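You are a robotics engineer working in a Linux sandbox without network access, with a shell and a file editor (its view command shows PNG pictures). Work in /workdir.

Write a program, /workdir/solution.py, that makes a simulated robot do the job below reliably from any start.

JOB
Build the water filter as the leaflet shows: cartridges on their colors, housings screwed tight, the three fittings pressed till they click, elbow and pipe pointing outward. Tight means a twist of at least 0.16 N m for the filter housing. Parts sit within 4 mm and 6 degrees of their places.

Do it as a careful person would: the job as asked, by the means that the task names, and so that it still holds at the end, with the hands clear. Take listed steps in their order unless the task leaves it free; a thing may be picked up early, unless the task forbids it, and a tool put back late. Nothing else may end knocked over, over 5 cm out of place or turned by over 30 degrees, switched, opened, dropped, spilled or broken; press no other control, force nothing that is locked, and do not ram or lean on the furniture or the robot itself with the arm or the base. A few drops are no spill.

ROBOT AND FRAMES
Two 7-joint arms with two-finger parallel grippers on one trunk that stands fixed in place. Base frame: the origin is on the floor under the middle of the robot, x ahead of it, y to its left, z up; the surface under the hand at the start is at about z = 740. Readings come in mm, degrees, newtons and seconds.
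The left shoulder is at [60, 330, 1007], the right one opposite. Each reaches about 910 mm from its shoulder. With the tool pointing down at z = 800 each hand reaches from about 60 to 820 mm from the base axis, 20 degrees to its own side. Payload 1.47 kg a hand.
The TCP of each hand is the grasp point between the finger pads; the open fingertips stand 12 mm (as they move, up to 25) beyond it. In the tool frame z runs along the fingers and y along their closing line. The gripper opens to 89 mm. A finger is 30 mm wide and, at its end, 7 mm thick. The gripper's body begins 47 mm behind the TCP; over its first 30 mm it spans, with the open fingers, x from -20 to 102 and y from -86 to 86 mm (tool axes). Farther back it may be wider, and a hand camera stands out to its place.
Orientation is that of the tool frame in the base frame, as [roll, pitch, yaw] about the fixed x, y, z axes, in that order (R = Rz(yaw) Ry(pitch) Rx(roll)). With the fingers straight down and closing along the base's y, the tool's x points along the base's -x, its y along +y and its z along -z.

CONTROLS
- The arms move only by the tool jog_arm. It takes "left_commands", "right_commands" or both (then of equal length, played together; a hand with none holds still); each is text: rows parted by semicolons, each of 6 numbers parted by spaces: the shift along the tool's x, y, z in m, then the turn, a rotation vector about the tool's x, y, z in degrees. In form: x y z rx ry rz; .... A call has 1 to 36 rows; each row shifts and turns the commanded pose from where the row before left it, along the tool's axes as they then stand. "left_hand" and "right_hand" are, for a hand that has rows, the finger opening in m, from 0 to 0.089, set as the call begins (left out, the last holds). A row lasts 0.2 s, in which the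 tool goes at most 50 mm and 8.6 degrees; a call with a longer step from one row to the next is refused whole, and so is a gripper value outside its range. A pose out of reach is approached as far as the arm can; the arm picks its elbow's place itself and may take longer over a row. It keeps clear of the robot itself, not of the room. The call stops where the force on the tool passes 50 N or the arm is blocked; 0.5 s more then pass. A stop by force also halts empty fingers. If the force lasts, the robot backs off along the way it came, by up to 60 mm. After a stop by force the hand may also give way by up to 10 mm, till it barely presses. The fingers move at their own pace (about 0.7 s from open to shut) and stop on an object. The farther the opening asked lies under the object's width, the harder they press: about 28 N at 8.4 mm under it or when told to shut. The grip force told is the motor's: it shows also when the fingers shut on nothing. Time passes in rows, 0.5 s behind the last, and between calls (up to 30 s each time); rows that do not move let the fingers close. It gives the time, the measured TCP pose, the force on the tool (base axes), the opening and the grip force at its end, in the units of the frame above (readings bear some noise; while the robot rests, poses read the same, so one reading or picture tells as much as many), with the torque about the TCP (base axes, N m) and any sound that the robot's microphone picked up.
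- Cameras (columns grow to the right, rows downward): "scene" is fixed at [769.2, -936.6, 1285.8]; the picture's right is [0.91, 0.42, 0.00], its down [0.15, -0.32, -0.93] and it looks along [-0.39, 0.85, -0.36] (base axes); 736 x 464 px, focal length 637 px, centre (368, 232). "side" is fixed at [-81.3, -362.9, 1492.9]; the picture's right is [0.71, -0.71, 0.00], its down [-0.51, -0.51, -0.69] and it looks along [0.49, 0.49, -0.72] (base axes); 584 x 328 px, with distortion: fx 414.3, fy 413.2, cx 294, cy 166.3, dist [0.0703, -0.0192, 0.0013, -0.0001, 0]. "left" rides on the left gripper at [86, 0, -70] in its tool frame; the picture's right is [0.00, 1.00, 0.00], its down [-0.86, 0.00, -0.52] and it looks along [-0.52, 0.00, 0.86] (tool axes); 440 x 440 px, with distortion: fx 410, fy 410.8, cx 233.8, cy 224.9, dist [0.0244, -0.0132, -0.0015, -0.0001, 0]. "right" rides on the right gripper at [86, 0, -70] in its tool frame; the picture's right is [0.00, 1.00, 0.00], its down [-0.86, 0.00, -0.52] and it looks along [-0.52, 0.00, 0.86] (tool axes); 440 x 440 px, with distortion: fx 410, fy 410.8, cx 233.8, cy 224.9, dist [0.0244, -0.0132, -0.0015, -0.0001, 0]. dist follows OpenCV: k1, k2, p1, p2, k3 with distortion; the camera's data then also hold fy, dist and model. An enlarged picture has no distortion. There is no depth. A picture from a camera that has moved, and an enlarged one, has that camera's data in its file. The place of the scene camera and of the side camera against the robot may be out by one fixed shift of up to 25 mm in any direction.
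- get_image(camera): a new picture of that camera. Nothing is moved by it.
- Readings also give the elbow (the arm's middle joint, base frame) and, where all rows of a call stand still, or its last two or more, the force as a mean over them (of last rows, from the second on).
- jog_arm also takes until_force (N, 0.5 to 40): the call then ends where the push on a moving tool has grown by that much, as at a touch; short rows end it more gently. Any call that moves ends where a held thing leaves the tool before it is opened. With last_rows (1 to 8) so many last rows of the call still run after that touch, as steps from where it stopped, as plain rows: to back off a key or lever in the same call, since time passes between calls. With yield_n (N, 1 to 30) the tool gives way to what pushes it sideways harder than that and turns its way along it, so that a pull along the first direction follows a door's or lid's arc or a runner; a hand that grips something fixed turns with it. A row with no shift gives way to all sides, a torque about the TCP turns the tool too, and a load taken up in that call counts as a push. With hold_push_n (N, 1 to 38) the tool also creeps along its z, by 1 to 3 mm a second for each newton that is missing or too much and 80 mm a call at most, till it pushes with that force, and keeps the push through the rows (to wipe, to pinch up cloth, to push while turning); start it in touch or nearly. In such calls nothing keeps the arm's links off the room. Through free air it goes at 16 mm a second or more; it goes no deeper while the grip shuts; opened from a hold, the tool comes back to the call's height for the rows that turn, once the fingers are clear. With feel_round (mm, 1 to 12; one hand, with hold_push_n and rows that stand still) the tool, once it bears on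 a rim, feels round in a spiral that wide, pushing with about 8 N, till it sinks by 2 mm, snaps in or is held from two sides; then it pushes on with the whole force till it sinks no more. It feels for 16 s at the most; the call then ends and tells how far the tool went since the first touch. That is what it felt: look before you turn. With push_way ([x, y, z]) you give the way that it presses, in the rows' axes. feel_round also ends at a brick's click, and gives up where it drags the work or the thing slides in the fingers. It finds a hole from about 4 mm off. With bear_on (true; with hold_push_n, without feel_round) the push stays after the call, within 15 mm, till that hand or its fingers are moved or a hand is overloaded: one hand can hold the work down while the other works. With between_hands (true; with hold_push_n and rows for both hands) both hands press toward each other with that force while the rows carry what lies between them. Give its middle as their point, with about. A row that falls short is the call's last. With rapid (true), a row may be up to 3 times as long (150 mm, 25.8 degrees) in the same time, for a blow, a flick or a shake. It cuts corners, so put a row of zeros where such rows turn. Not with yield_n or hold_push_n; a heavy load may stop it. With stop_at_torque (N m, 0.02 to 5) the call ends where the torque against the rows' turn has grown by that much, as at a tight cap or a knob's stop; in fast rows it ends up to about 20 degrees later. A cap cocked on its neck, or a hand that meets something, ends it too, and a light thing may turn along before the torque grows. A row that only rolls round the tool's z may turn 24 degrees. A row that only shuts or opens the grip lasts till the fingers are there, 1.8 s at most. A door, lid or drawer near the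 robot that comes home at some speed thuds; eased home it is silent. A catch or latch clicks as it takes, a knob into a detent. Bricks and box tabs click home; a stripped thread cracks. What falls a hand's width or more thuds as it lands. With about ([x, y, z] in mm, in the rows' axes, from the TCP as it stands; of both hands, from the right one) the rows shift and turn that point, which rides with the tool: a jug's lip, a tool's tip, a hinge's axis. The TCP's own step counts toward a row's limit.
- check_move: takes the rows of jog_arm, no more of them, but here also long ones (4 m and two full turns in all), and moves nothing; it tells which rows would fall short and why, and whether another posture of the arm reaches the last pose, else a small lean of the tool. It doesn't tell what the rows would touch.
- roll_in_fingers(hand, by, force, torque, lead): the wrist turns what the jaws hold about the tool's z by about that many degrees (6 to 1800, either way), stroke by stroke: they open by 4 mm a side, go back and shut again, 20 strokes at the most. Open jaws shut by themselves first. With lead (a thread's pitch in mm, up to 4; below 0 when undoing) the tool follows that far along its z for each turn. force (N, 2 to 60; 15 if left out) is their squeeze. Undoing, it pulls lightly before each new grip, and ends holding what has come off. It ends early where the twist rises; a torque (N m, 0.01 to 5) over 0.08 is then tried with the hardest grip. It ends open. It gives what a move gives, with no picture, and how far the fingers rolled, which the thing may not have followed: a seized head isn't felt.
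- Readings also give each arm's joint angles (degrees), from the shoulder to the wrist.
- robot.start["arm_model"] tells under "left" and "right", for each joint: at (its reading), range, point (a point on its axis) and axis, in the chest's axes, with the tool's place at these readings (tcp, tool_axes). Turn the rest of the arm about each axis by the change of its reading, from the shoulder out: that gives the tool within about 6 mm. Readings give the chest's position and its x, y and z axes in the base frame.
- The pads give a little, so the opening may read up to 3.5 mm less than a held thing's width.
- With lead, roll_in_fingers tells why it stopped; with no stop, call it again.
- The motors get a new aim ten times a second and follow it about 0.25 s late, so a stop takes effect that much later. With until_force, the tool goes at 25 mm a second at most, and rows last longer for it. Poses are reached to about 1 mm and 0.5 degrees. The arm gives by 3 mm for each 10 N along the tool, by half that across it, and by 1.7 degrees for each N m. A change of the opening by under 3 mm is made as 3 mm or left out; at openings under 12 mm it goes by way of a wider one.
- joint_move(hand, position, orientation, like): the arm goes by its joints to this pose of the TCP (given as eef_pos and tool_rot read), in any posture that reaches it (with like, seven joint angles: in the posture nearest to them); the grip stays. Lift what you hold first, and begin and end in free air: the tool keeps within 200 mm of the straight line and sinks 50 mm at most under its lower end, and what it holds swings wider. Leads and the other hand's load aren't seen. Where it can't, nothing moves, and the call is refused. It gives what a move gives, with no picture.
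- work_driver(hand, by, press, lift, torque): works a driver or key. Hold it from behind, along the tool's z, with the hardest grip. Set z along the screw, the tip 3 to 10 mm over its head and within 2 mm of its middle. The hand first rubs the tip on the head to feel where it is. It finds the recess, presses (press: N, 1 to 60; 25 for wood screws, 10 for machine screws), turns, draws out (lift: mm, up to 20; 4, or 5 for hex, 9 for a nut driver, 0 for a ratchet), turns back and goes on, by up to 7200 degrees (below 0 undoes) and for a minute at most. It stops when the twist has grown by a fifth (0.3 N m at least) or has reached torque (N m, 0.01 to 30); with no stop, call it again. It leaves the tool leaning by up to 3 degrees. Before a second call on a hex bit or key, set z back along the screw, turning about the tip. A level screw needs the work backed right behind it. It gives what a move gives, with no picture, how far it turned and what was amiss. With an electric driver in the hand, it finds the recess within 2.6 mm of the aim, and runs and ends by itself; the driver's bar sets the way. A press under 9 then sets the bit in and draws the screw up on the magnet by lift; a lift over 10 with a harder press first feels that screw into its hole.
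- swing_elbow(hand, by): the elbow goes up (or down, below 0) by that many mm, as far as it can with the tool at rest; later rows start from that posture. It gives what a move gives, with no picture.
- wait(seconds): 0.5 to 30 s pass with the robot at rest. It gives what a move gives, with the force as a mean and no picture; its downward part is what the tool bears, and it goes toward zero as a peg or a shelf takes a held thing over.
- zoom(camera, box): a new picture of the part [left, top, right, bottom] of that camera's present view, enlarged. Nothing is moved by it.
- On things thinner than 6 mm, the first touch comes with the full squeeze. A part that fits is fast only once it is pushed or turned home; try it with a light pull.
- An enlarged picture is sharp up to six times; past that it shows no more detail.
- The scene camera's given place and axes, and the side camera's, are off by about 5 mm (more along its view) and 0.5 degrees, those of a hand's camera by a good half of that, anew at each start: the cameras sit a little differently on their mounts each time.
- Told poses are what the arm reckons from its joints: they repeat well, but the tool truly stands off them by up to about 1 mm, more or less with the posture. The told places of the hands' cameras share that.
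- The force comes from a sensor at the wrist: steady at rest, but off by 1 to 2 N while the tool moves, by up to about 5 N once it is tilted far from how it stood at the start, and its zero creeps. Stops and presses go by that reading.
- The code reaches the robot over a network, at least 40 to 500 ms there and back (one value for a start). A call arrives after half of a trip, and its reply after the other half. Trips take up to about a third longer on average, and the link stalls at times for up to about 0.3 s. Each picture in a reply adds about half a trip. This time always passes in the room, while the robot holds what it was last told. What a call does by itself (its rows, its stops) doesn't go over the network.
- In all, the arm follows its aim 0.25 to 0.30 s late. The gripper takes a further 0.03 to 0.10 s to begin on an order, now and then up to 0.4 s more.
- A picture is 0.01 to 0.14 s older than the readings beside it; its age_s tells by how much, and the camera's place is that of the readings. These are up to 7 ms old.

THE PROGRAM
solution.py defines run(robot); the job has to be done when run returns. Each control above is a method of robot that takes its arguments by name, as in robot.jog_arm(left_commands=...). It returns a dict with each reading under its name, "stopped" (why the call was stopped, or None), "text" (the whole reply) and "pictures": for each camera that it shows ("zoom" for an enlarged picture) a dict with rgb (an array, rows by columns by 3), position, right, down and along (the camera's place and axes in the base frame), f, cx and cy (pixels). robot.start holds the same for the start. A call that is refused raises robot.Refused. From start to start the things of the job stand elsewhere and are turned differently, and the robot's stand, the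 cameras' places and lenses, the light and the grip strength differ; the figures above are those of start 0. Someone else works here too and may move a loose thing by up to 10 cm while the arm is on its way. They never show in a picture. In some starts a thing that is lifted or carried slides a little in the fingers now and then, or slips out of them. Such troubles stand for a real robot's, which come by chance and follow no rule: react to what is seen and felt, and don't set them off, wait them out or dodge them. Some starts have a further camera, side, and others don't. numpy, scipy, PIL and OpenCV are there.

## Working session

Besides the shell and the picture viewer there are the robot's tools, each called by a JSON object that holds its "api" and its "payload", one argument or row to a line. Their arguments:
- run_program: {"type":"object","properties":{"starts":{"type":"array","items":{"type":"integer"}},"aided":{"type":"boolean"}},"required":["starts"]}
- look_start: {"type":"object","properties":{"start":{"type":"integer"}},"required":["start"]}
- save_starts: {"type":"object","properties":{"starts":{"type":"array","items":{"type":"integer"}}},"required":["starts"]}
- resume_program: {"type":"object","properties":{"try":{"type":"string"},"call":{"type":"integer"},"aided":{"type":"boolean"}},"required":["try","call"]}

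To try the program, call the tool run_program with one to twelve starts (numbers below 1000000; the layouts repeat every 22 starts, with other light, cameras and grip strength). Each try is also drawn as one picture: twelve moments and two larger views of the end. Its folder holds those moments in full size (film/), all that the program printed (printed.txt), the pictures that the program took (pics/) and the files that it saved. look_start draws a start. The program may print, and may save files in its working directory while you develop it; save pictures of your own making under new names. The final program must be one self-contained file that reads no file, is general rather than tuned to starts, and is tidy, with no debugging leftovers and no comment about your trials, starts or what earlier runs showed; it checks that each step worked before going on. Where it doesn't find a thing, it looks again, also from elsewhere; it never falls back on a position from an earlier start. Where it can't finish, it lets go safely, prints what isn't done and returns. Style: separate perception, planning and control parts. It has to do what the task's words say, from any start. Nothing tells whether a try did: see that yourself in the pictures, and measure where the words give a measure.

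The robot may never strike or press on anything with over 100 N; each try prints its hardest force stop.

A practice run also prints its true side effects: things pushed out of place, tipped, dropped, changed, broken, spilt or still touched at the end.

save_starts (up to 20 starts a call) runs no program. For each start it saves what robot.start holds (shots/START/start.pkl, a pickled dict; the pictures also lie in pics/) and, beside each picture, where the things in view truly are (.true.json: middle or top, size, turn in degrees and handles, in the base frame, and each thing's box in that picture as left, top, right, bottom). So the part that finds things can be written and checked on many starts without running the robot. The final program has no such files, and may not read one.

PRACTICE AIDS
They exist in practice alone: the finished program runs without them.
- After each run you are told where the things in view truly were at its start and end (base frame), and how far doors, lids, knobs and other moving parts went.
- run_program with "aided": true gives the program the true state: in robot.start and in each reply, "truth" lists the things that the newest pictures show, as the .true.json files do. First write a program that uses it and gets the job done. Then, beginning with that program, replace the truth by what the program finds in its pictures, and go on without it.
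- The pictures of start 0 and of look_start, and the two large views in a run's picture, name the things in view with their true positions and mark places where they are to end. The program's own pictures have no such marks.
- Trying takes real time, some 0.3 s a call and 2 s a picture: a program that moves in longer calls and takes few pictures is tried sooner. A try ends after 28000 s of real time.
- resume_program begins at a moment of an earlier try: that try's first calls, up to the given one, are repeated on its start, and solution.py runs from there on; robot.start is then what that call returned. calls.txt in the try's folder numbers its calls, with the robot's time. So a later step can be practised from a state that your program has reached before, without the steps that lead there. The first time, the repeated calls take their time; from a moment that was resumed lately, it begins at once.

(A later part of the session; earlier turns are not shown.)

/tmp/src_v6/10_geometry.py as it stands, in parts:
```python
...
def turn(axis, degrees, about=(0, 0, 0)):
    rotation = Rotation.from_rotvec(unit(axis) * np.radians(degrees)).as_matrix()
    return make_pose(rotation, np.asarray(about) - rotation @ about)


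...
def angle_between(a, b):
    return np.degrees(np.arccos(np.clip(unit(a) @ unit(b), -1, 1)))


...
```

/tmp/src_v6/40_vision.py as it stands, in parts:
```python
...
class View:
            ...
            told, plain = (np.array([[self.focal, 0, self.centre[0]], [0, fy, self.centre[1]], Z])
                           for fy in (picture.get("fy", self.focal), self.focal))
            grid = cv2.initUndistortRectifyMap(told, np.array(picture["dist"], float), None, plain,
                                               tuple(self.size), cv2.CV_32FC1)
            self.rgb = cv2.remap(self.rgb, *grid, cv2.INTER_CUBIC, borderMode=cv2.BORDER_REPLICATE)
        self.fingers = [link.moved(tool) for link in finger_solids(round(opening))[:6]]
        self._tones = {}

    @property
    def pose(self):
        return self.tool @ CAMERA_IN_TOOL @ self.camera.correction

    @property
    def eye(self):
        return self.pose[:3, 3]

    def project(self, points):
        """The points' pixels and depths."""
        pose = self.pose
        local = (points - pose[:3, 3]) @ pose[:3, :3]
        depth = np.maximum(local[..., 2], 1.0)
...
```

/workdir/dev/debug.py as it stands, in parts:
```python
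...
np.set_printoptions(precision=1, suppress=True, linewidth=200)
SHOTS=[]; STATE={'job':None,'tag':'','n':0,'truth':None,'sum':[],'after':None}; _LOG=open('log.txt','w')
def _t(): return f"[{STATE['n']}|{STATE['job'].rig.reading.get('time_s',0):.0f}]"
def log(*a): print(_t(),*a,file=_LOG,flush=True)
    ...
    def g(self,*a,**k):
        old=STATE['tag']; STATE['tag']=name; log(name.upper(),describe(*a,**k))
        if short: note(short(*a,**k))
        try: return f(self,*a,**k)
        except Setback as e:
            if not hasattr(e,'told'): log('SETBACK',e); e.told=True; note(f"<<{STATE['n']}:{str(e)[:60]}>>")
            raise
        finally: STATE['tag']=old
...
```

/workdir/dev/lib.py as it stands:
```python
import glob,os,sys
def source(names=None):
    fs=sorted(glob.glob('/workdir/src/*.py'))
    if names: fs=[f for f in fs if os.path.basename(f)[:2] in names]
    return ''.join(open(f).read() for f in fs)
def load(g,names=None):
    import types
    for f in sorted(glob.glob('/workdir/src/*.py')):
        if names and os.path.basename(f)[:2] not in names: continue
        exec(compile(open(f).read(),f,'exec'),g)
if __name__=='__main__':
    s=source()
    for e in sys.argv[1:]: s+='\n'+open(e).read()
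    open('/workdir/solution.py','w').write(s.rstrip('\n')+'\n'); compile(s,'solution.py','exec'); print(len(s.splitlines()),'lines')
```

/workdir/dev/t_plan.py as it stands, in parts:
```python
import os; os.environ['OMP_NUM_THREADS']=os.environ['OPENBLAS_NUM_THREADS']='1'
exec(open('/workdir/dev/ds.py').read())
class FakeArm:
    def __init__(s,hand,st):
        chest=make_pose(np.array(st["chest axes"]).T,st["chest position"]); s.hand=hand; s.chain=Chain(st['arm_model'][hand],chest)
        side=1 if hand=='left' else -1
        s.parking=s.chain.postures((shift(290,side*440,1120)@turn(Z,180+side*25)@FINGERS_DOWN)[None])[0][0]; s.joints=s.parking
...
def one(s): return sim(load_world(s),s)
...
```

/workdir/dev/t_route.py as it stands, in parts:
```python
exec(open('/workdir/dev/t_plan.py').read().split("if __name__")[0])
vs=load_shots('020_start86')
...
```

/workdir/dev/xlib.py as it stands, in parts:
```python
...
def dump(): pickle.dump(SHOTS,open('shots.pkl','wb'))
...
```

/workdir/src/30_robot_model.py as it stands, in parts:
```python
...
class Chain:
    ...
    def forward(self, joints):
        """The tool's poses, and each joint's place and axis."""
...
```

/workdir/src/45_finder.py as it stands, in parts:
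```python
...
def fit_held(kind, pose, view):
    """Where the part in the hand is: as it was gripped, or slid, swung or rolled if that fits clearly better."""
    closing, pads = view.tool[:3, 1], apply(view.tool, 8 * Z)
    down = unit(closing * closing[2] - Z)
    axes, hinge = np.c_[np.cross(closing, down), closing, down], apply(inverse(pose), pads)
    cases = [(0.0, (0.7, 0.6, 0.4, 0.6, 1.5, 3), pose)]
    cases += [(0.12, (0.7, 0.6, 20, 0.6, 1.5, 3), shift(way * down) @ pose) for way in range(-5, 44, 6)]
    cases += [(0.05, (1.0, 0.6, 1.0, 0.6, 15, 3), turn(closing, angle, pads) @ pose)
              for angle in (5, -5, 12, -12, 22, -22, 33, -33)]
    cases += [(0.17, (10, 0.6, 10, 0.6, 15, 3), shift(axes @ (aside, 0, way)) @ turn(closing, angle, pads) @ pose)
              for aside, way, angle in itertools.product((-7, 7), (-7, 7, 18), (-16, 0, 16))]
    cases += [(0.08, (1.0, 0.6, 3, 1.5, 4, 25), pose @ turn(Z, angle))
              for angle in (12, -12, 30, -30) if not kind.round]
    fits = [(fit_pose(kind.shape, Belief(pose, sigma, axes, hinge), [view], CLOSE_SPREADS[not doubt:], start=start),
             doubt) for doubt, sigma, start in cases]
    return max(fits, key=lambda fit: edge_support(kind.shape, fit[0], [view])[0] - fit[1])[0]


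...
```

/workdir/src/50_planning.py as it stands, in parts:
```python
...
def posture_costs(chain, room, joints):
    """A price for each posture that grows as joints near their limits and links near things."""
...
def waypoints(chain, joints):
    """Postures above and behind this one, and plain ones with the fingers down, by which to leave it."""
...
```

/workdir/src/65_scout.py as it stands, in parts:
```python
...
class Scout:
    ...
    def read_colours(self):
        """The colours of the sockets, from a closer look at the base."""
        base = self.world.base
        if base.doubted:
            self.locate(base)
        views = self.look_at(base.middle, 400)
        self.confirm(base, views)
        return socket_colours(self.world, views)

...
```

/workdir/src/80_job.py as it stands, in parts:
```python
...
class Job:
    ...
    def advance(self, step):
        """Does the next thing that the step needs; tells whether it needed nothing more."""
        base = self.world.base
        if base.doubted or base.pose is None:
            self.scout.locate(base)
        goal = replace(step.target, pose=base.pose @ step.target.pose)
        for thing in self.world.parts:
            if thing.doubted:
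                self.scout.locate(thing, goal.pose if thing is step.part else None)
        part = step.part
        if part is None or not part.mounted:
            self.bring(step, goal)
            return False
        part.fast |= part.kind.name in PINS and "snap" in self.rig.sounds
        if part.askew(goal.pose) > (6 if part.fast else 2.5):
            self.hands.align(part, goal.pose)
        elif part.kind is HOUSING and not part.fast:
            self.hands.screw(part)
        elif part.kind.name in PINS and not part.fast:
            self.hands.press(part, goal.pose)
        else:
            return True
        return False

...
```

View /workdir/view/a.png

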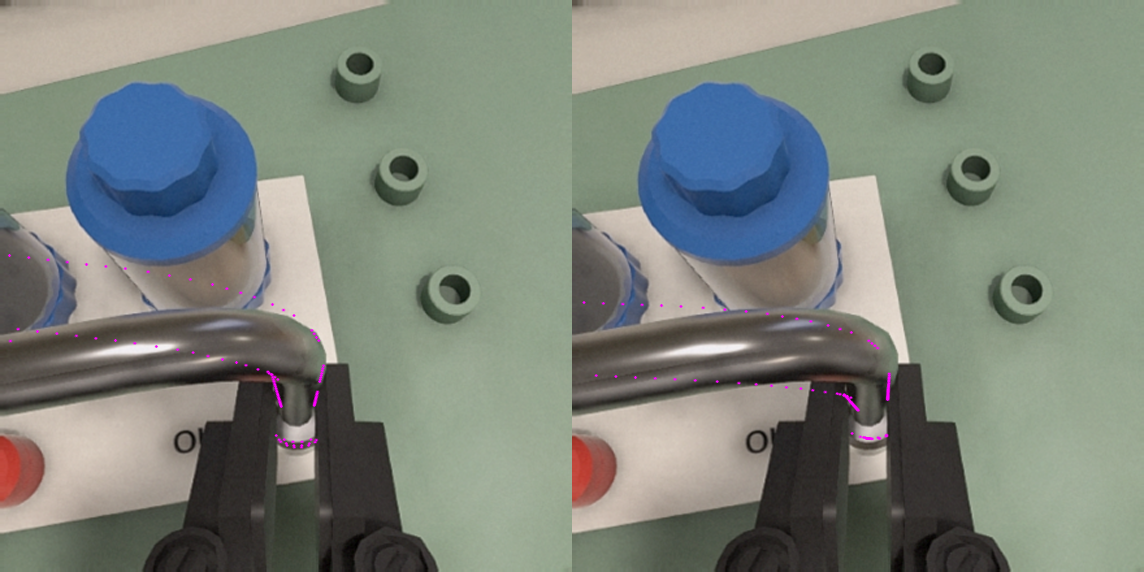

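```bash
cd /workdir && python3 - <<'E'
import sys; sys.path.insert(0,'/workdir/dev'); from ed import *
sub('45','''    cases += [(0.08, (1.0, 0.6, 3, 1.5, 4, 25), pose @ turn(Z, angle))
              for angle in (12, -12, 30, -30) if not kind.round]
''','')
sub('45','or slid, swung or rolled if that fits clearly better','or slid or swung if that fits clearly better')
sub('50','''
    @property
    def tilt(self):
        return angle_between(self.pose[:3, 2], -Z)
''','')
for f,anchor in (('dev/debug.py','SHOTS=[];'),('dev/t_plan.py','class FakeArm:')):
    s=open(f).read(); open(f,'w').write(s.replace(anchor,'Grasp.tilt=property(lambda g:angle_between(g.pose[:3,2],-Z))\n'+anchor,1))
E
cat src/00_head.py src/10_geometry.py src/40_vision.py
```

```text
"""Builds the water filter with two arms.

Parts of this file: geometry, the kit's models, the robot's model, perception,
planning, control and the job itself. Lengths are in mm, angles in degrees
unless a name says otherwise, and a pose is a 4 x 4 matrix.
"""
import copy
import heapq
import itertools
from contextlib import contextmanager
from dataclasses import dataclass, field, replace
from functools import cached_property, lru_cache

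import cv2
import numpy as np
from scipy.spatial import distance
from scipy.spatial.transform import Rotation


# =============================================================================
# Geometry
# =============================================================================

X, Y, Z = np.eye(3)


def unit(v):
    v = np.asarray(v, float)
    return v / np.maximum(np.linalg.norm(v, axis=-1, keepdims=True), 1e-12)


def make_pose(rotation=None, position=(0, 0, 0)):
    pose = np.eye(4)
    if rotation is not None:
        pose[:3, :3] = rotation
    pose[:3, 3] = position
    return pose


def shift(x, y=None, z=None):
    return make_pose(position=x if y is None else (x, y, z))


def turn(axis, degrees, about=(0, 0, 0)):
    rotation = Rotation.from_rotvec(unit(axis) * np.radians(degrees)).as_matrix()
    return make_pose(rotation, np.asarray(about) - rotation @ about)


def inverse(pose):
    return np.linalg.inv(pose)


def apply(pose, points):
    """Points moved by one pose, or by a stack of poses (then one set per pose)."""
    points = np.asarray(points, float)
    if pose.ndim == 2:
        return points @ pose[:3, :3].T + pose[:3, 3]
    return points @ pose[:, :3, :3].transpose(0, 2, 1) + pose[:, None, :3, 3]


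def rotation_vector(rotation):
    return Rotation.from_matrix(rotation).as_rotvec()


def angle_between(a, b):
    return np.degrees(np.arccos(np.clip(unit(a) @ unit(b), -1, 1)))


def heading(v):
    return np.degrees(np.arctan2(v[1], v[0]))


def wrap(degrees):
    return (degrees + 180) % 360 - 180


def level(degrees):
    """The horizontal unit vector with this heading."""
    return np.array([np.cos(np.radians(degrees)), np.sin(np.radians(degrees)), 0])


def perpendicular(axis):
    return unit(np.cross(axis, X if abs(axis[0]) < 0.8 else Y))


def nudged(pose, step, pivot):
    """The pose turned by step[3:] (radians) about the pivot, then shifted by step[:3]."""
    rotation = Rotation.from_rotvec(step[3:]).as_matrix()
    return make_pose(rotation, pivot - rotation @ pivot + step[:3]) @ pose


def difference(pose, reference, local_point):
    """The step for nudged() that leads from the reference to the pose."""
    return np.r_[apply(pose, local_point) - apply(reference, local_point),
                 rotation_vector(pose[:3, :3] @ reference[:3, :3].T)]


def thinned(items, count):
    """At most `count` of the items, evenly picked."""
    return items[np.linspace(0, len(items) - 1, min(count, len(items))).round().astype(int)]


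def ramp(value, zero, one):
    return np.clip((value - zero) / (one - zero), 0, 1)


def straight(start, end, stride):
    """Poses on the straight way from start (left out) to end, `stride` mm or 6 degrees apart."""
    step = difference(end, start, np.zeros(3))
    count = int(np.ceil(max(np.linalg.norm(step[:3]) / stride, np.degrees(np.linalg.norm(step[3:])) / 6, 1)))
    return [nudged(start, step * k / count, start[:3, 3]) for k in range(1, count + 1)]


class Box:
    def __init__(self, low, high, pose=None):
        low, high = np.array(low, float), np.array(high, float)
        self.half = np.abs(high - low) / 2
        self.pose = (np.eye(4) if pose is None else pose) @ shift((low + high) / 2)
        self.centre, self.reach, self.volume = self.pose[:3, 3], np.linalg.norm(self.half), 8 * self.half.prod()

    def moved(self, pose):
        return Box(-self.half, self.half, pose @ self.pose)

    def distance(self, points):
        over = np.abs((points - self.centre) @ self.pose[:3, :3]) - self.half
        outside = np.maximum(over, 0)
        return np.sqrt((outside * outside).sum(-1)) + np.minimum(over.max(-1), 0)

    def hides(self, points, eye):
        start = (points - self.centre) @ self.pose[:3, :3]
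        ray = (eye - points) @ self.pose[:3, :3] + 1e-9
        one, other = (-self.half - start) / ray, (self.half - start) / ray
        enter, leave = np.minimum(one, other).max(-1), np.maximum(one, other).min(-1)
        return (enter < leave) & (leave > 0) & (enter < 1)

    def surface(self, spacing):
        axes = [np.linspace(-h, h, int(np.ceil(2 * h / spacing)) + 1) for h in self.half]
        grid = np.stack(np.meshgrid(*axes), -1).reshape(-1, 3)
        return apply(self.pose, grid[(np.abs(grid) >= self.half - 1e-6).any(1)])


class Cylinder:
    def __init__(self, start, end, radius):
        self.start, self.end = np.array(start, float), np.array(end, float)
        self.radius, self.axis = radius, unit(self.end - self.start)
        self.centre = (self.start + self.end) / 2
        self.half = np.linalg.norm(self.end - self.start) / 2
        self.reach, self.volume = np.hypot(self.half, radius), 2 * np.pi * radius ** 2 * self.half

    def moved(self, pose):
        return Cylinder(apply(pose, self.start), apply(pose, self.end), self.radius)

    def distance(self, points):
        offset = points - self.centre
        along = offset @ self.axis
        radial = np.sqrt(np.maximum((offset * offset).sum(-1) - along ** 2, 0)) - self.radius
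        axial = np.abs(along) - self.half
        return (np.hypot(np.maximum(radial, 0), np.maximum(axial, 0))
                + np.minimum(np.maximum(radial, axial), 0))

    def hides(self, points, eye):
        start, ray = points - self.centre, eye - points
        height, climb = start @ self.axis, ray @ self.axis + 1e-9
        a = np.maximum((ray * ray).sum(-1) - climb ** 2, 1e-9)
        b = (start * ray).sum(-1) - height * climb
        square = b * b - a * ((start * start).sum(-1) - height ** 2 - self.radius ** 2)
        root = np.sqrt(np.maximum(square, 0))
        one, other = (-self.half - height) / climb, (self.half - height) / climb
        enter = np.maximum((-b - root) / a, np.minimum(one, other))
        leave = np.minimum((-b + root) / a, np.maximum(one, other))
        return (square > 0) & (enter < leave) & (leave > 0) & (enter < 1)

    def surface(self, spacing):
        u = perpendicular(self.axis)
        angles = np.linspace(0, 2 * np.pi, max(6, int(2 * np.pi * self.radius / spacing)), False)
        ring = self.radius * (np.outer(np.cos(angles), u)
                              + np.outer(np.sin(angles), np.cross(self.axis, u)))
        middles = np.linspace(self.start, self.end, int(np.ceil(2 * self.half / spacing)) + 1)
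        return (middles[:, None] + ring).reshape(-1, 3)


class Shape:
    """A rigid thing: the solids that fill it and the edges that a camera sees on it.

    Edges are fixed ones (rims and straight lines) and the outlines of cones,
    which depend on the viewpoint.
    """

    def __init__(self, spacing, solids, spots=None):
        self.spacing, self.solids = spacing, solids
        self.points = np.vstack([solid.surface(2.5 * spacing) for solid in solids])
        self.middle = (self.points.min(0) + self.points.max(0)) / 2
        self.centroid = np.average([solid.centre for solid in solids], 0, [solid.volume for solid in solids])
        self.zones = self.points[:1]            # points spread evenly over the shape
        while len(self.zones) < 8:
            gaps = np.linalg.norm(self.points[:, None] - self.zones, axis=2).min(1)
            self.zones = np.vstack([self.zones, self.points[gaps.argmax()]])
        if spots is None:
            spots = np.vstack([Cylinder(s.start + 0.2 * (s.end - s.start), s.end - 0.2 * (s.end - s.start),
                                        0.6 * s.radius).surface(4 * spacing) for s in solids])
        self.spots = np.array(spots, float)     # points that show the thing's own colour
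        self.covers = []                        # solids that it carries, which may hide those
        self.fixed = np.zeros((0, 3, 3))        # point, tangent, way out of the material
        self.cones = np.zeros((0, 8))           # centre, axis, radius, slope
        self.bands = np.zeros((0, 9))           # opaque cones: start, axis, length, radii

    @cached_property
    def skin(self):
        """Points that cover the solids closely."""
        return np.vstack([solid.surface(1.5) for solid in self.solids])

    def lathe(self, profile, origin=(0, 0, 0), axis=Z, clear=()):
        """Adds a surface of revolution.

        The profile lists (radius, height, shows as a rim), with the material on
        its left. Segments named in `clear` are transparent.
        """
        origin, axis = np.array(origin, float), unit(axis)
        u = perpendicular(axis)
        corners = np.array([p[:2] for p in profile], float)
        steps = np.diff(corners, axis=0)
        normals = unit(np.c_[steps[:, 1], -steps[:, 0]])
        for k, (radius, height, is_rim) in enumerate(profile):
            if is_rim:
                count = max(12, int(2 * np.pi * radius / self.spacing))
                angles = np.linspace(0, 2 * np.pi, count, False)
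                out = np.outer(np.cos(angles), u) + np.outer(np.sin(angles), np.cross(axis, u))
                free = unit(normals[max(k - 1, 0):k + 1].sum(0))
                self._add_fixed(origin + height * axis + radius * out, np.cross(axis, out),
                                free[0] * out + free[1] * axis)
        for k, ((r0, h0), (r1, h1)) in enumerate(zip(corners, corners[1:])):
            if k not in clear:
                band = np.r_[origin + h0 * axis, axis, (h1 - h0) or 0.01, r0, r1]
                self.bands = np.vstack([self.bands, band])
            if h1 - h0 >= 2 and abs(r1 - r0) < 2 * (h1 - h0):
                count = max(1, round((h1 - h0) / self.spacing))
                for t in (np.arange(count) + 0.5) / count:
                    self.cones = np.vstack([self.cones, np.r_[
                        origin + (h0 + t * (h1 - h0)) * axis, axis,
                        r0 + t * (r1 - r0), (r1 - r0) / (h1 - h0)]])

    def line(self, start, end, free, spacing=None):
        start, end = np.array(start, float), np.array(end, float)
        count = max(1, int(np.linalg.norm(end - start) / (spacing or self.spacing)))
        points = start + np.outer((np.arange(count) + 0.5) / count, end - start)
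        self._add_fixed(points, unit(end - start) + 0 * points, unit(free) + 0 * points)

    def polygon(self, corners, up=Z, spacing=None):
        """Adds the edges of a face whose corners run anticlockwise about `up`."""
        corners = np.array(corners, float)
        for start, end in zip(corners, np.roll(corners, -1, axis=0)):
            self.line(start, end, np.cross(unit(end - start), up) + up, spacing)

    def carrying(self, loads):
        """A copy that also has the edges of other shapes, each given with its pose on this one."""
        whole = copy.copy(self)
        for shape, pose in loads:
            whole.covers = whole.covers + [solid.moved(pose) for solid in shape.solids]
            turned = make_pose(pose[:3, :3])
            points, tangents, free = shape.fixed.transpose(1, 0, 2)
            whole._add_fixed(apply(pose, points), apply(turned, tangents), apply(turned, free))
            whole.cones, whole.bands = (
                np.vstack([own, np.c_[apply(pose, new[:, :3]), apply(turned, new[:, 3:6]), new[:, 6:]]])
                for own, new in ((whole.cones, shape.cones), (whole.bands, shape.bands)))
        return whole

    def _add_fixed(self, points, tangents, free):
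        self.fixed = np.concatenate([self.fixed, np.stack([points, tangents, free], 1)])

    def edges(self, eye):
        """Points and tangents of the edges that show from `eye` (in the shape's frame)."""
        centre, axis = self.cones[:, :3], self.cones[:, 3:6]
        radius, slope = self.cones[:, 6:7], self.cones[:, 7:8]
        height = ((eye - centre) * axis).sum(1, keepdims=True)
        aside = eye - centre - height * axis
        cosine = (radius + slope * height) / (np.linalg.norm(aside, axis=1, keepdims=True) + 1e-9)
        sine = np.sqrt(np.maximum(1 - cosine ** 2, 0))
        found = [self.fixed]
        for side in (1, -1):
            out = cosine * unit(aside) + side * sine * np.cross(axis, unit(aside))
            outline = np.stack([centre + radius * out, unit(axis + slope * out), out], 1)
            found.append(outline[np.abs(cosine[:, 0]) < 0.95])
        points, tangents, free = np.concatenate(found).transpose(1, 0, 2)
        shown = ~self.hides(points + 0.3 * free, eye)
        return points[shown], tangents[shown]

    def hides(self, points, eye):
        start, axis = self.bands[:, :3], self.bands[:, 3:6]
        length, r0, r1 = self.bands[:, 6:].T
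        ray = eye - points
        height, climb = points @ axis.T - (start * axis).sum(1), ray @ axis.T
        slope = (r1 - r0) / length
        radius, growth = r0 + slope * height, slope * climb
        a = (ray * ray).sum(1)[:, None] - climb ** 2 - growth ** 2 + 1e-9
        b = (points * ray).sum(1)[:, None] - ray @ start.T - height * climb - radius * growth
        c = ((points ** 2).sum(1)[:, None] - 2 * points @ start.T + (start ** 2).sum(1)
             - height ** 2 - radius ** 2)
        square = b * b - a * c
        root = np.sqrt(np.maximum(square, 0))
        hidden = np.zeros(len(points), bool)
        for t in ((-b - root) / a, (-b + root) / a):
            part = (height + t * climb) / length
            hidden |= ((square > 0) & (t > 0) & (t < 1) & (part >= 0) & (part <= 1)).any(1)
        return hidden


# =============================================================================
# Perception: pictures and the fitting of edges
# =============================================================================

HUES = {"blue": (130, 30, 0.4), "green": (-160, 35, 0.16), "red": (-24, 16, 0.5),
        "orange": (-63, 12, 0.6), "yellow": (-83, 9, 0.7)}    # angle, width, least chroma


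class Camera:
    """How a hand's camera really sits, and which tones grey things have in its pictures."""

    def __init__(self):
        self.correction = np.eye(4)
        self.grey = np.array([5.1, 0, 0], np.float32)


class View:
    """One picture of a hand's camera, freed of distortion."""

    def __init__(self, picture, camera, tool, opening):
        self.camera, self.tool, self.opening = camera, tool, opening
        self.focal, self.centre = picture["f"], np.array([picture["cx"], picture["cy"]]) - 0.5
        self.rgb, self.size = picture["rgb"], np.array(picture["rgb"].shape[1::-1])
        if "dist" in picture:
            told, plain = (np.array([[self.focal, 0, self.centre[0]], [0, fy, self.centre[1]], Z])
                           for fy in (picture.get("fy", self.focal), self.focal))
            grid = cv2.initUndistortRectifyMap(told, np.array(picture["dist"], float), None, plain,
                                               tuple(self.size), cv2.CV_32FC1)
            self.rgb = cv2.remap(self.rgb, *grid, cv2.INTER_CUBIC, borderMode=cv2.BORDER_REPLICATE)
        self.fingers = [link.moved(tool) for link in finger_solids(round(opening))[:6]]
        self._tones = {}

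    @property
    def pose(self):
        return self.tool @ CAMERA_IN_TOOL @ self.camera.correction

    @property
    def eye(self):
        return self.pose[:3, 3]

    def project(self, points):
        """The points' pixels and depths."""
        pose = self.pose
        local = (points - pose[:3, 3]) @ pose[:3, :3]
        depth = np.maximum(local[..., 2], 1.0)
        return local[..., :2] * (self.focal / depth[..., None]) + self.centre, depth

    def shows(self, points, screens=(), border=4):
        """Which points lie in the picture, hidden by neither the fingers nor the screens."""
        pixels, _ = self.project(points)
        shown = ((pixels > border) & (pixels < self.size - 1 - border)).all(-1)
        if shown.any():
            eye, middle = self.eye, points[shown].mean(0)
            spread = np.linalg.norm(points[shown] - middle, axis=1).max()
            sight = Cylinder(eye, middle, spread)
            for screen in [*self.fingers, *screens]:
                if sight.distance(screen.centre) < screen.reach + spread:
                    shown &= ~screen.hides(points, eye)
        return shown

    def tones(self, blur):
        """Log brightness and two log colour ratios, so that shade changes only the first."""
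        if blur not in self._tones:
            smooth = cv2.GaussianBlur(self.rgb.astype(np.float32), (0, 0), blur)
            red, green, blue = np.log(smooth + 10).transpose(2, 0, 1)
            self._tones[blur] = np.dstack([(red + green + blue) / 3, red - green,
                                           blue - (red + green) / 2])
        return self._tones[blur]

    def likeness(self, colour):
        """For each pixel, from 0 to 1, how well it has this colour."""
        light, redness, blueness = (self.tones(1.0) - self.camera.grey).transpose(2, 0, 1)
        chroma = np.hypot(redness, blueness)
        if colour in HUES:
            angle, width, least = HUES[colour]
            off = np.abs(wrap(np.degrees(np.arctan2(blueness, redness)) - angle))
            return ramp(off, 1.6 * width, width) * ramp(chroma, 0.5 * least, least)
        bright = {"white": ramp(light, -1.2, -0.7), "black": ramp(light, -0.4, -0.9), "steel": 1}
        return bright[colour] * ramp(chroma, 0.45, 0.3) * (1 - 0.8 * self.likeness("green"))


def sample(image, pixels):
    """The image's values at an array of pixels of shape (rows, columns, 2)."""
    pixels = np.ascontiguousarray(pixels, np.float32)
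    return cv2.remap(image, pixels, None, cv2.INTER_LINEAR, borderMode=cv2.BORDER_REPLICATE)


@dataclass
class Matches:
    """A shape's edge points, each with the line in a picture on which it was found."""
    view: View
    points: np.ndarray
    normals: np.ndarray
    goals: np.ndarray
    strength: np.ndarray

    def misses(self, pose):
        """How far each point lies from its line, in mm, and how a world shift changes that."""
        points, camera = apply(pose, self.points), self.view.pose
        pixels, depth = self.view.project(points)
        local = (points - camera[:3, 3]) @ camera[:3, :3]
        slope = np.c_[self.normals, -(self.normals * local[:, :2]).sum(1) / depth]
        miss = (self.goals - (pixels * self.normals).sum(1)) * depth / self.view.focal
        return miss, slope @ camera[:3, :3].T, points


def match_edges(view, shape, pose, spread, screens=()):
    """Looks across each of the shape's edges for a step in the picture, about `spread` mm far."""
    if not view.shows(apply(pose, shape.fixed[::4, 0])).any():
        return None
    local, tangents = shape.edges(apply(inverse(pose), view.eye))
    shown = view.shows(apply(pose, local), screens)
    if shown.sum() < 6:
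        return None
    local, tangents = local[shown], tangents[shown]
    pixels, depth = view.project(apply(pose, local))
    along = unit(view.project(apply(pose, local + 0.1 * tangents))[0] - pixels)
    normals = np.c_[along[:, 1], -along[:, 0]]
    scale = view.focal / np.median(depth)
    width = max(spread * scale, 1.2)
    blur = float(min((0.7, 1.0, 1.6, 2.5), key=lambda blur: abs(blur - 0.2 * width)))
    pitch = max(0.5, blur / 2)
    offsets = np.arange(-np.ceil(2.5 * width / pitch) - 2, np.ceil(2.5 * width / pitch) + 3) * pitch
    across = pixels[:, None] + offsets[:, None] * normals[:, None]
    tones, lane = view.tones(blur), np.clip(0.6 * scale, 1.0, 3.0)
    profile = sum(sample(tones, across + k * lane * along[:, None]) for k in (-1, 0, 1)) / 3
    slope = (profile[:, 2:] - profile[:, :-2]) * np.array([0.7, 1, 1]) / (2 * pitch)
    step = np.linalg.norm(slope, axis=2) * 2.5 * np.hypot(blur, 0.9)
    before, middle, after = step[:, :-2], step[:, 1:-1], step[:, 2:]
    strength = middle ** 2 / (middle ** 2 + 0.12 ** 2) * (middle >= np.maximum(before, after))
    merit = strength * middle ** 0.3 * np.exp(-0.5 * (offsets[2:-2] / width) ** 2)
    best = np.arange(len(local)), merit.argmax(1)
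    bend = np.maximum(2 * middle[best] - before[best] - after[best], 1e-6)
    found = offsets[2:-2][best[1]] + pitch * np.clip(0.5 * (after - before)[best] / bend, -1, 1)
    return Matches(view, local, normals, (pixels * normals).sum(1) + found, strength[best])


@dataclass
class Belief:
    """A pose with its uncertainty along and about the axes of a frame (mm, then degrees)."""
    pose: np.ndarray
    sigma: tuple
    axes: np.ndarray = field(default_factory=lambda: np.eye(3))
    hinge: np.ndarray = None        # the point of the shape that it turns about, if not its middle

    def information(self):
        frame = np.kron(np.eye(2), self.axes)
        return frame @ np.diag(np.r_[self.sigma[:3], np.radians(self.sigma[3:])] ** -2.0) @ frame.T


def fit_pose(shape, belief, views, spreads, screens=(), start=None):
    """Lays the shape's edges on those in the pictures, looking less far in each round."""
    pose, prior = belief.pose if start is None else start, belief.information()
    hinge = shape.middle if belief.hinge is None else belief.hinge
    for spread in spreads:
        found = [m for m in (match_edges(v, shape, pose, spread, screens) for v in views) if m]
        for tolerance in (1.0, 0.7, 0.5):
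            pivot = apply(pose, hinge)
            normal, pull = prior.copy(), prior @ difference(belief.pose, pose, hinge)
            for matches in found:
                miss, slope, points = matches.misses(pose)
                rows = np.c_[slope, np.cross(points - pivot, slope)]
                noise = 0.3 + np.linalg.norm(pivot - matches.view.eye) / 300
                outlier = miss / (tolerance * max(spread, noise))
                weight = (matches.strength / (1 + outlier ** 2) ** 2
                          * min(1, 80 / len(miss)) / noise ** 2)
                normal += rows.T @ (rows * weight[:, None])
                pull += rows.T @ (miss * weight)
            pose = nudged(pose, np.linalg.solve(normal, pull), pivot)
    return pose


def edge_support(shape, pose, views, screens=()):
    """How well the pictures bear out the shape's edges in all its zones, and how many were tried.

    Edges that run in a rare direction, like the ends of a rod, count for more.
    """
    sums, counts = np.zeros((2, len(shape.zones)))
    for view in views:
        tolerance = 0.4 + np.linalg.norm(apply(pose, shape.middle) - view.eye) / 400
        matches = match_edges(view, shape, pose, tolerance, screens)
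        if matches:
            zone = np.linalg.norm(matches.points[:, None] - shape.zones, axis=2).argmin(1)
            rarity = 1 / (0.1 + ((matches.normals @ matches.normals.T) ** 2).mean(1))
            rarity /= rarity.mean()
            fit = matches.strength * np.exp(-0.5 * (matches.misses(pose)[0] / tolerance) ** 2)
            np.add.at(sums, zone, rarity * fit)
            np.add.at(counts, zone, rarity)
    if not counts.any():
        return 0.0, 0
    means = (sums + 0.5) / (counts + 2)
    return float(np.exp(np.average(np.log(means), weights=np.sqrt(counts)))), round(counts.sum())


def calibrate(camera, views):
    """Learns the camera's grey from the table, and its true place from the hand's own fingers."""
    tones = np.vstack([view.tones(1.0)[::5, ::5].reshape(-1, 3) for view in views])
    bright = tones[tones[:, 0] > np.percentile(tones[:, 0], 50)]
    plain = bright[(np.abs(bright[:, 1:] - [0.04, -0.1]) < [0.15, 0.3]).all(1)]
    if len(plain) > 100:
        camera.grey = np.median(plain, axis=0)

    camera.correction = np.eye(4)
    own = [copy.copy(view) for view in views]
    for view in own:
        view.tool, view.fingers = np.eye(4), []
    shape = finger_shape(np.median([view.opening for view in views]))
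    belief = Belief(np.eye(4), (3, 3, 3, 0.25, 0.25, 0.25))
    fits = [fit_pose(shape, belief, own, (2.5, 1.5, 0.8, 0.4), start=shift(offset))
            for offset in (0 * X, 3 * X, -3 * X, 3 * Y, -3 * Y, 4 * Z, -4 * Z)]
    seen = max(fits, key=lambda pose: edge_support(shape, pose, own))
    camera.correction = inverse(CAMERA_IN_TOOL) @ inverse(seen) @ CAMERA_IN_TOOL
```

```bash
cd /workdir && for f in runs/018*/log.txt runs/020*/log.txt; do grep -A1 'SCREW' $f | grep APPROACH | grep -oE 'tilt[0-9]+ w[0-9]+ h[0-9]+'; done | sort | uniq -c; python3 - <<'E'
import re,glob
for f in sorted(glob.glob('runs/020*/log.txt')):
    L=open(f).read().split('\n')
    for i,l in enumerate(L):
        m=re.search(r'stroke (\S+) (\S+)',l)
        if m and float(m[2])>.2:
            print(f[5:16],m[1],m[2],'|',' ; '.join(re.search(r'F \[.*?\] M \[.*?\]',x)[0] for x in L[i-2:i] if ' F [' in x))
E
```

```text
      1 tilt0 w57 h71
     32 tilt0 w57 h83
      3 tilt0 w57 h93
020_start82 -175 0.27 | F [-0.2 -0.3  0.5] M [0.0, -0.01, 0.27] ; F [-0.2 -0.5  0.4] M [0.01, -0.01, 0.31]
020_start82 -172 0.27 | F [-0.1 -0.3  0.6] M [0.06, 0.0, 0.26] ; F [-0.3 -0.8  0.4] M [0.1, -0.03, 0.3]
020_start82 -173 0.26 | F [-0.3 -0.4  0.4] M [0.06, -0.02, 0.25] ; F [-0.5 -0.6  0.2] M [0.08, -0.03, 0.28]
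020_start83 -174 0.28 | F [-0.4 -0.5  0.5] M [0.05, -0.04, 0.22] ; F [-0.2 -0.4  0.8] M [0.05, 0.0, 0.28]
020_start83 -170 0.26 | F [-0.1 -0.3  0.7] M [0.02, 0.0, 0.19] ; F [ 0.  -0.4  0.6] M [0.01, 0.04, 0.24]
020_start83 -168 0.24 | F [-0.8 -0.5  0. ] M [0.03, -0.07, 0.18] ; F [-0.6 -0.3 -0.1] M [0.05, -0.06, 0.23]
020_start84 -170 0.24 | F [0.  0.2 0.3] M [-0.01, 0.03, 0.2] ; F [-0.1 -0.3 -0.1] M [0.0, 0.01, 0.22]
020_start84 -171 0.25 | F [-0.2  0.1 -0.1] M [-0.02, -0.02, 0.21] ; F [-0.4  0.8 -0.2] M [-0.09, -0.06, 0.24]
020_start84 -171 0.24 | F [ 0.1  0.  -0.3] M [0.01, -0.01, 0.18] ; F [-0.2 -0.1 -0.1] M [0.0, -0.04, 0.22]
020_start85 -173 0.27 | F [-0.4 -0.2  0.5] M [0.01, -0.06, 0.22] ; F [-0.2 -0.8  0.3] M [0.07, -0.03, 0.26]
020_start85 -173 0.26 | F [-0.5 -0.7  0.2] M [0.06, -0.06, 0.21] ; F [-0.5 -0.2  0.6] M [-0.02, -0.04, 0.26]
020_start85 -170 0.24 | F [-0.7 -0.3  0.3] M [0.01, -0.14, 0.19] ; F [-0.8 -0.2  0.3] M [-0.01, -0.15, 0.23]
020_start86 -175 0.27 | F [ 0.3 -0.7  0.4] M [0.09, 0.03, 0.24] ; F [ 0.4 -0.6  0.5] M [0.03, 0.06, 0.29]
020_start86 -173 0.27 | F [-0.1 -0.5  0.4] M [0.02, -0.04, 0.24] ; F [-0.1 -0.7  0.5] M [0.04, -0.02, 0.29]
020_start86 -174 0.29 | F [ 0.6 -0.8  0.8] M [0.08, 0.07, 0.24] ; F [ 0.2 -0.5  0.9] M [0.02, 0.02, 0.3]
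020_start87 -168 0.25 | F [ 0.4  0.1 -0.8] M [-0.03, 0.12, 0.17] ; F [-0.1 -0.2 -0.8] M [-0.02, 0.03, 0.24]
020_start87 -171 0.25 | F [ 0.  -0.1 -0.8] M [-0.02, 0.0, 0.23] ; F [ 0.1  0.1 -0.6] M [-0.05, 0.04, 0.26]
020_start87 -173 0.26 | F [ 0.3  0.7 -0.8] M [-0.12, 0.05, 0.24] ; F [ 0.2  0.3 -1. ] M [-0.09, 0.06, 0.28]
```

```bash
cd /workdir && python3 - <<'E'
import sys; sys.path.insert(0,'/workdir/dev'); from ed import *
sub('80','if base.doubted or base.pose is None:','if base.doubted:')
E
python3 dev/lib.py dev/debug.py && cp -r src /tmp/src_v7 && timeout 560 python3 dev/t_plan.py 74 81 68 4
```

```text
2709 lines
74: risL0c1 risL0c1 risL0c0 whiL0c0 blaL0c0 oraL52c2 houL90c7 scr0/300(1s) houL60c2 scr0/300(1s) houL90c6 scr0/300(1s) knoL15c2 press20c0 elb~L45c4 turn30/-105 press0c1 pip>LL90c11 pip~L52c4 turn0/165 press40c0 t=26
81: risR15c2 risR0c0 risR0c0 whiR15c1 blaL0c1 oraL0c0 houL90c6 scr0/300(1s) houL60c3 scr0/300(1s) houR52c2 scr0/300(1s) kno>LL90c5 knoL70c4 press20c0 elb>LL90c7(25s) elb~L70c4 turn15/29 turn0/58 turn45/68 turn15/10 press0c0 pip~L70c7[NOROUTE](11s) turn0/195 press40c0 t=63
68: risR0c1 risR0c0 risR0c0 whiR0c0 blaR0c0 oraR0c0 houL52c2 scr0/300(1s) houL52c2 scr0/300(1s) houR60c2 scr0/270(1s) knoR15c2 press20c0 elb>LL90c6(14s) elb~L38c4 turn15/87 turn15/48 press0c1 pip~R45c5 turn0/90 press40c0 t=38
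4: risL0c1 risL0c1 risL15c1 whiL0c0 blaL0c0 oraL0c0 houL90c7 scr0/300(1s) houL60c3 scr0/300(1s) hou>SR60c4 houL0c1 scr0/300(1s) knoL15c2 press20c0 elb~L70c4 turn30/126 turn15/39 press0c0 pip~R70c6 turn0/185 turn0/10 press40c0 t=25
```

```bash
cd /workdir && cat > dev/t.py <<'E'
exec(open('/workdir/dev/t_plan.py').read().split("if __name__")[0])
_r=route
def route(ch,room,a,b,o,load=None):
    r=_r(ch,room,a,b,o,load)
    if r is None: pickle.dump((ch,room,a,b,o,load),open('/tmp/noroute.pkl','wb')); print('none',np.degrees(a),np.degrees(b),o,load is not None,ch.forward([a,b])[0][:,:3,3],posture_costs(ch,room,np.array([a,b])),posture_costs(ch,room,waypoints(ch,a)),posture_costs(ch,room,waypoints(ch,b)))
    return r
print(one(81))
E
python3 dev/t.py
```

```text
none [  -6.8   64.3    6.2   59.9   63.6   83.4 -123.8] [ 65.8  72.8  30.3  34.8 -66.2  94.7 -63.4] 36 False [[ 715.7  147.6  835.4]
 [ 387.2 -279.7  828.5]] [0.  1.9] [0. 0. 0. 0. 0. 0. 0. 0. 0. 0. 0.] [inf inf inf  1. inf  0.  0.]
81: risR15c2 risR0c0 risR0c0 whiR15c1 blaL0c1 oraL0c0 houL90c6 scr0/300(1s) houL60c3 scr0/300(1s) houR52c2 scr0/300(1s) kno>LL90c5 knoL70c4 press20c0 elb>LL90c7(26s) elb~L70c4 turn15/29 turn0/58 turn45/68 turn15/10 press0c0 pip~L70c7[NOROUTE](11s) turn0/195 press40c0 t=66
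```

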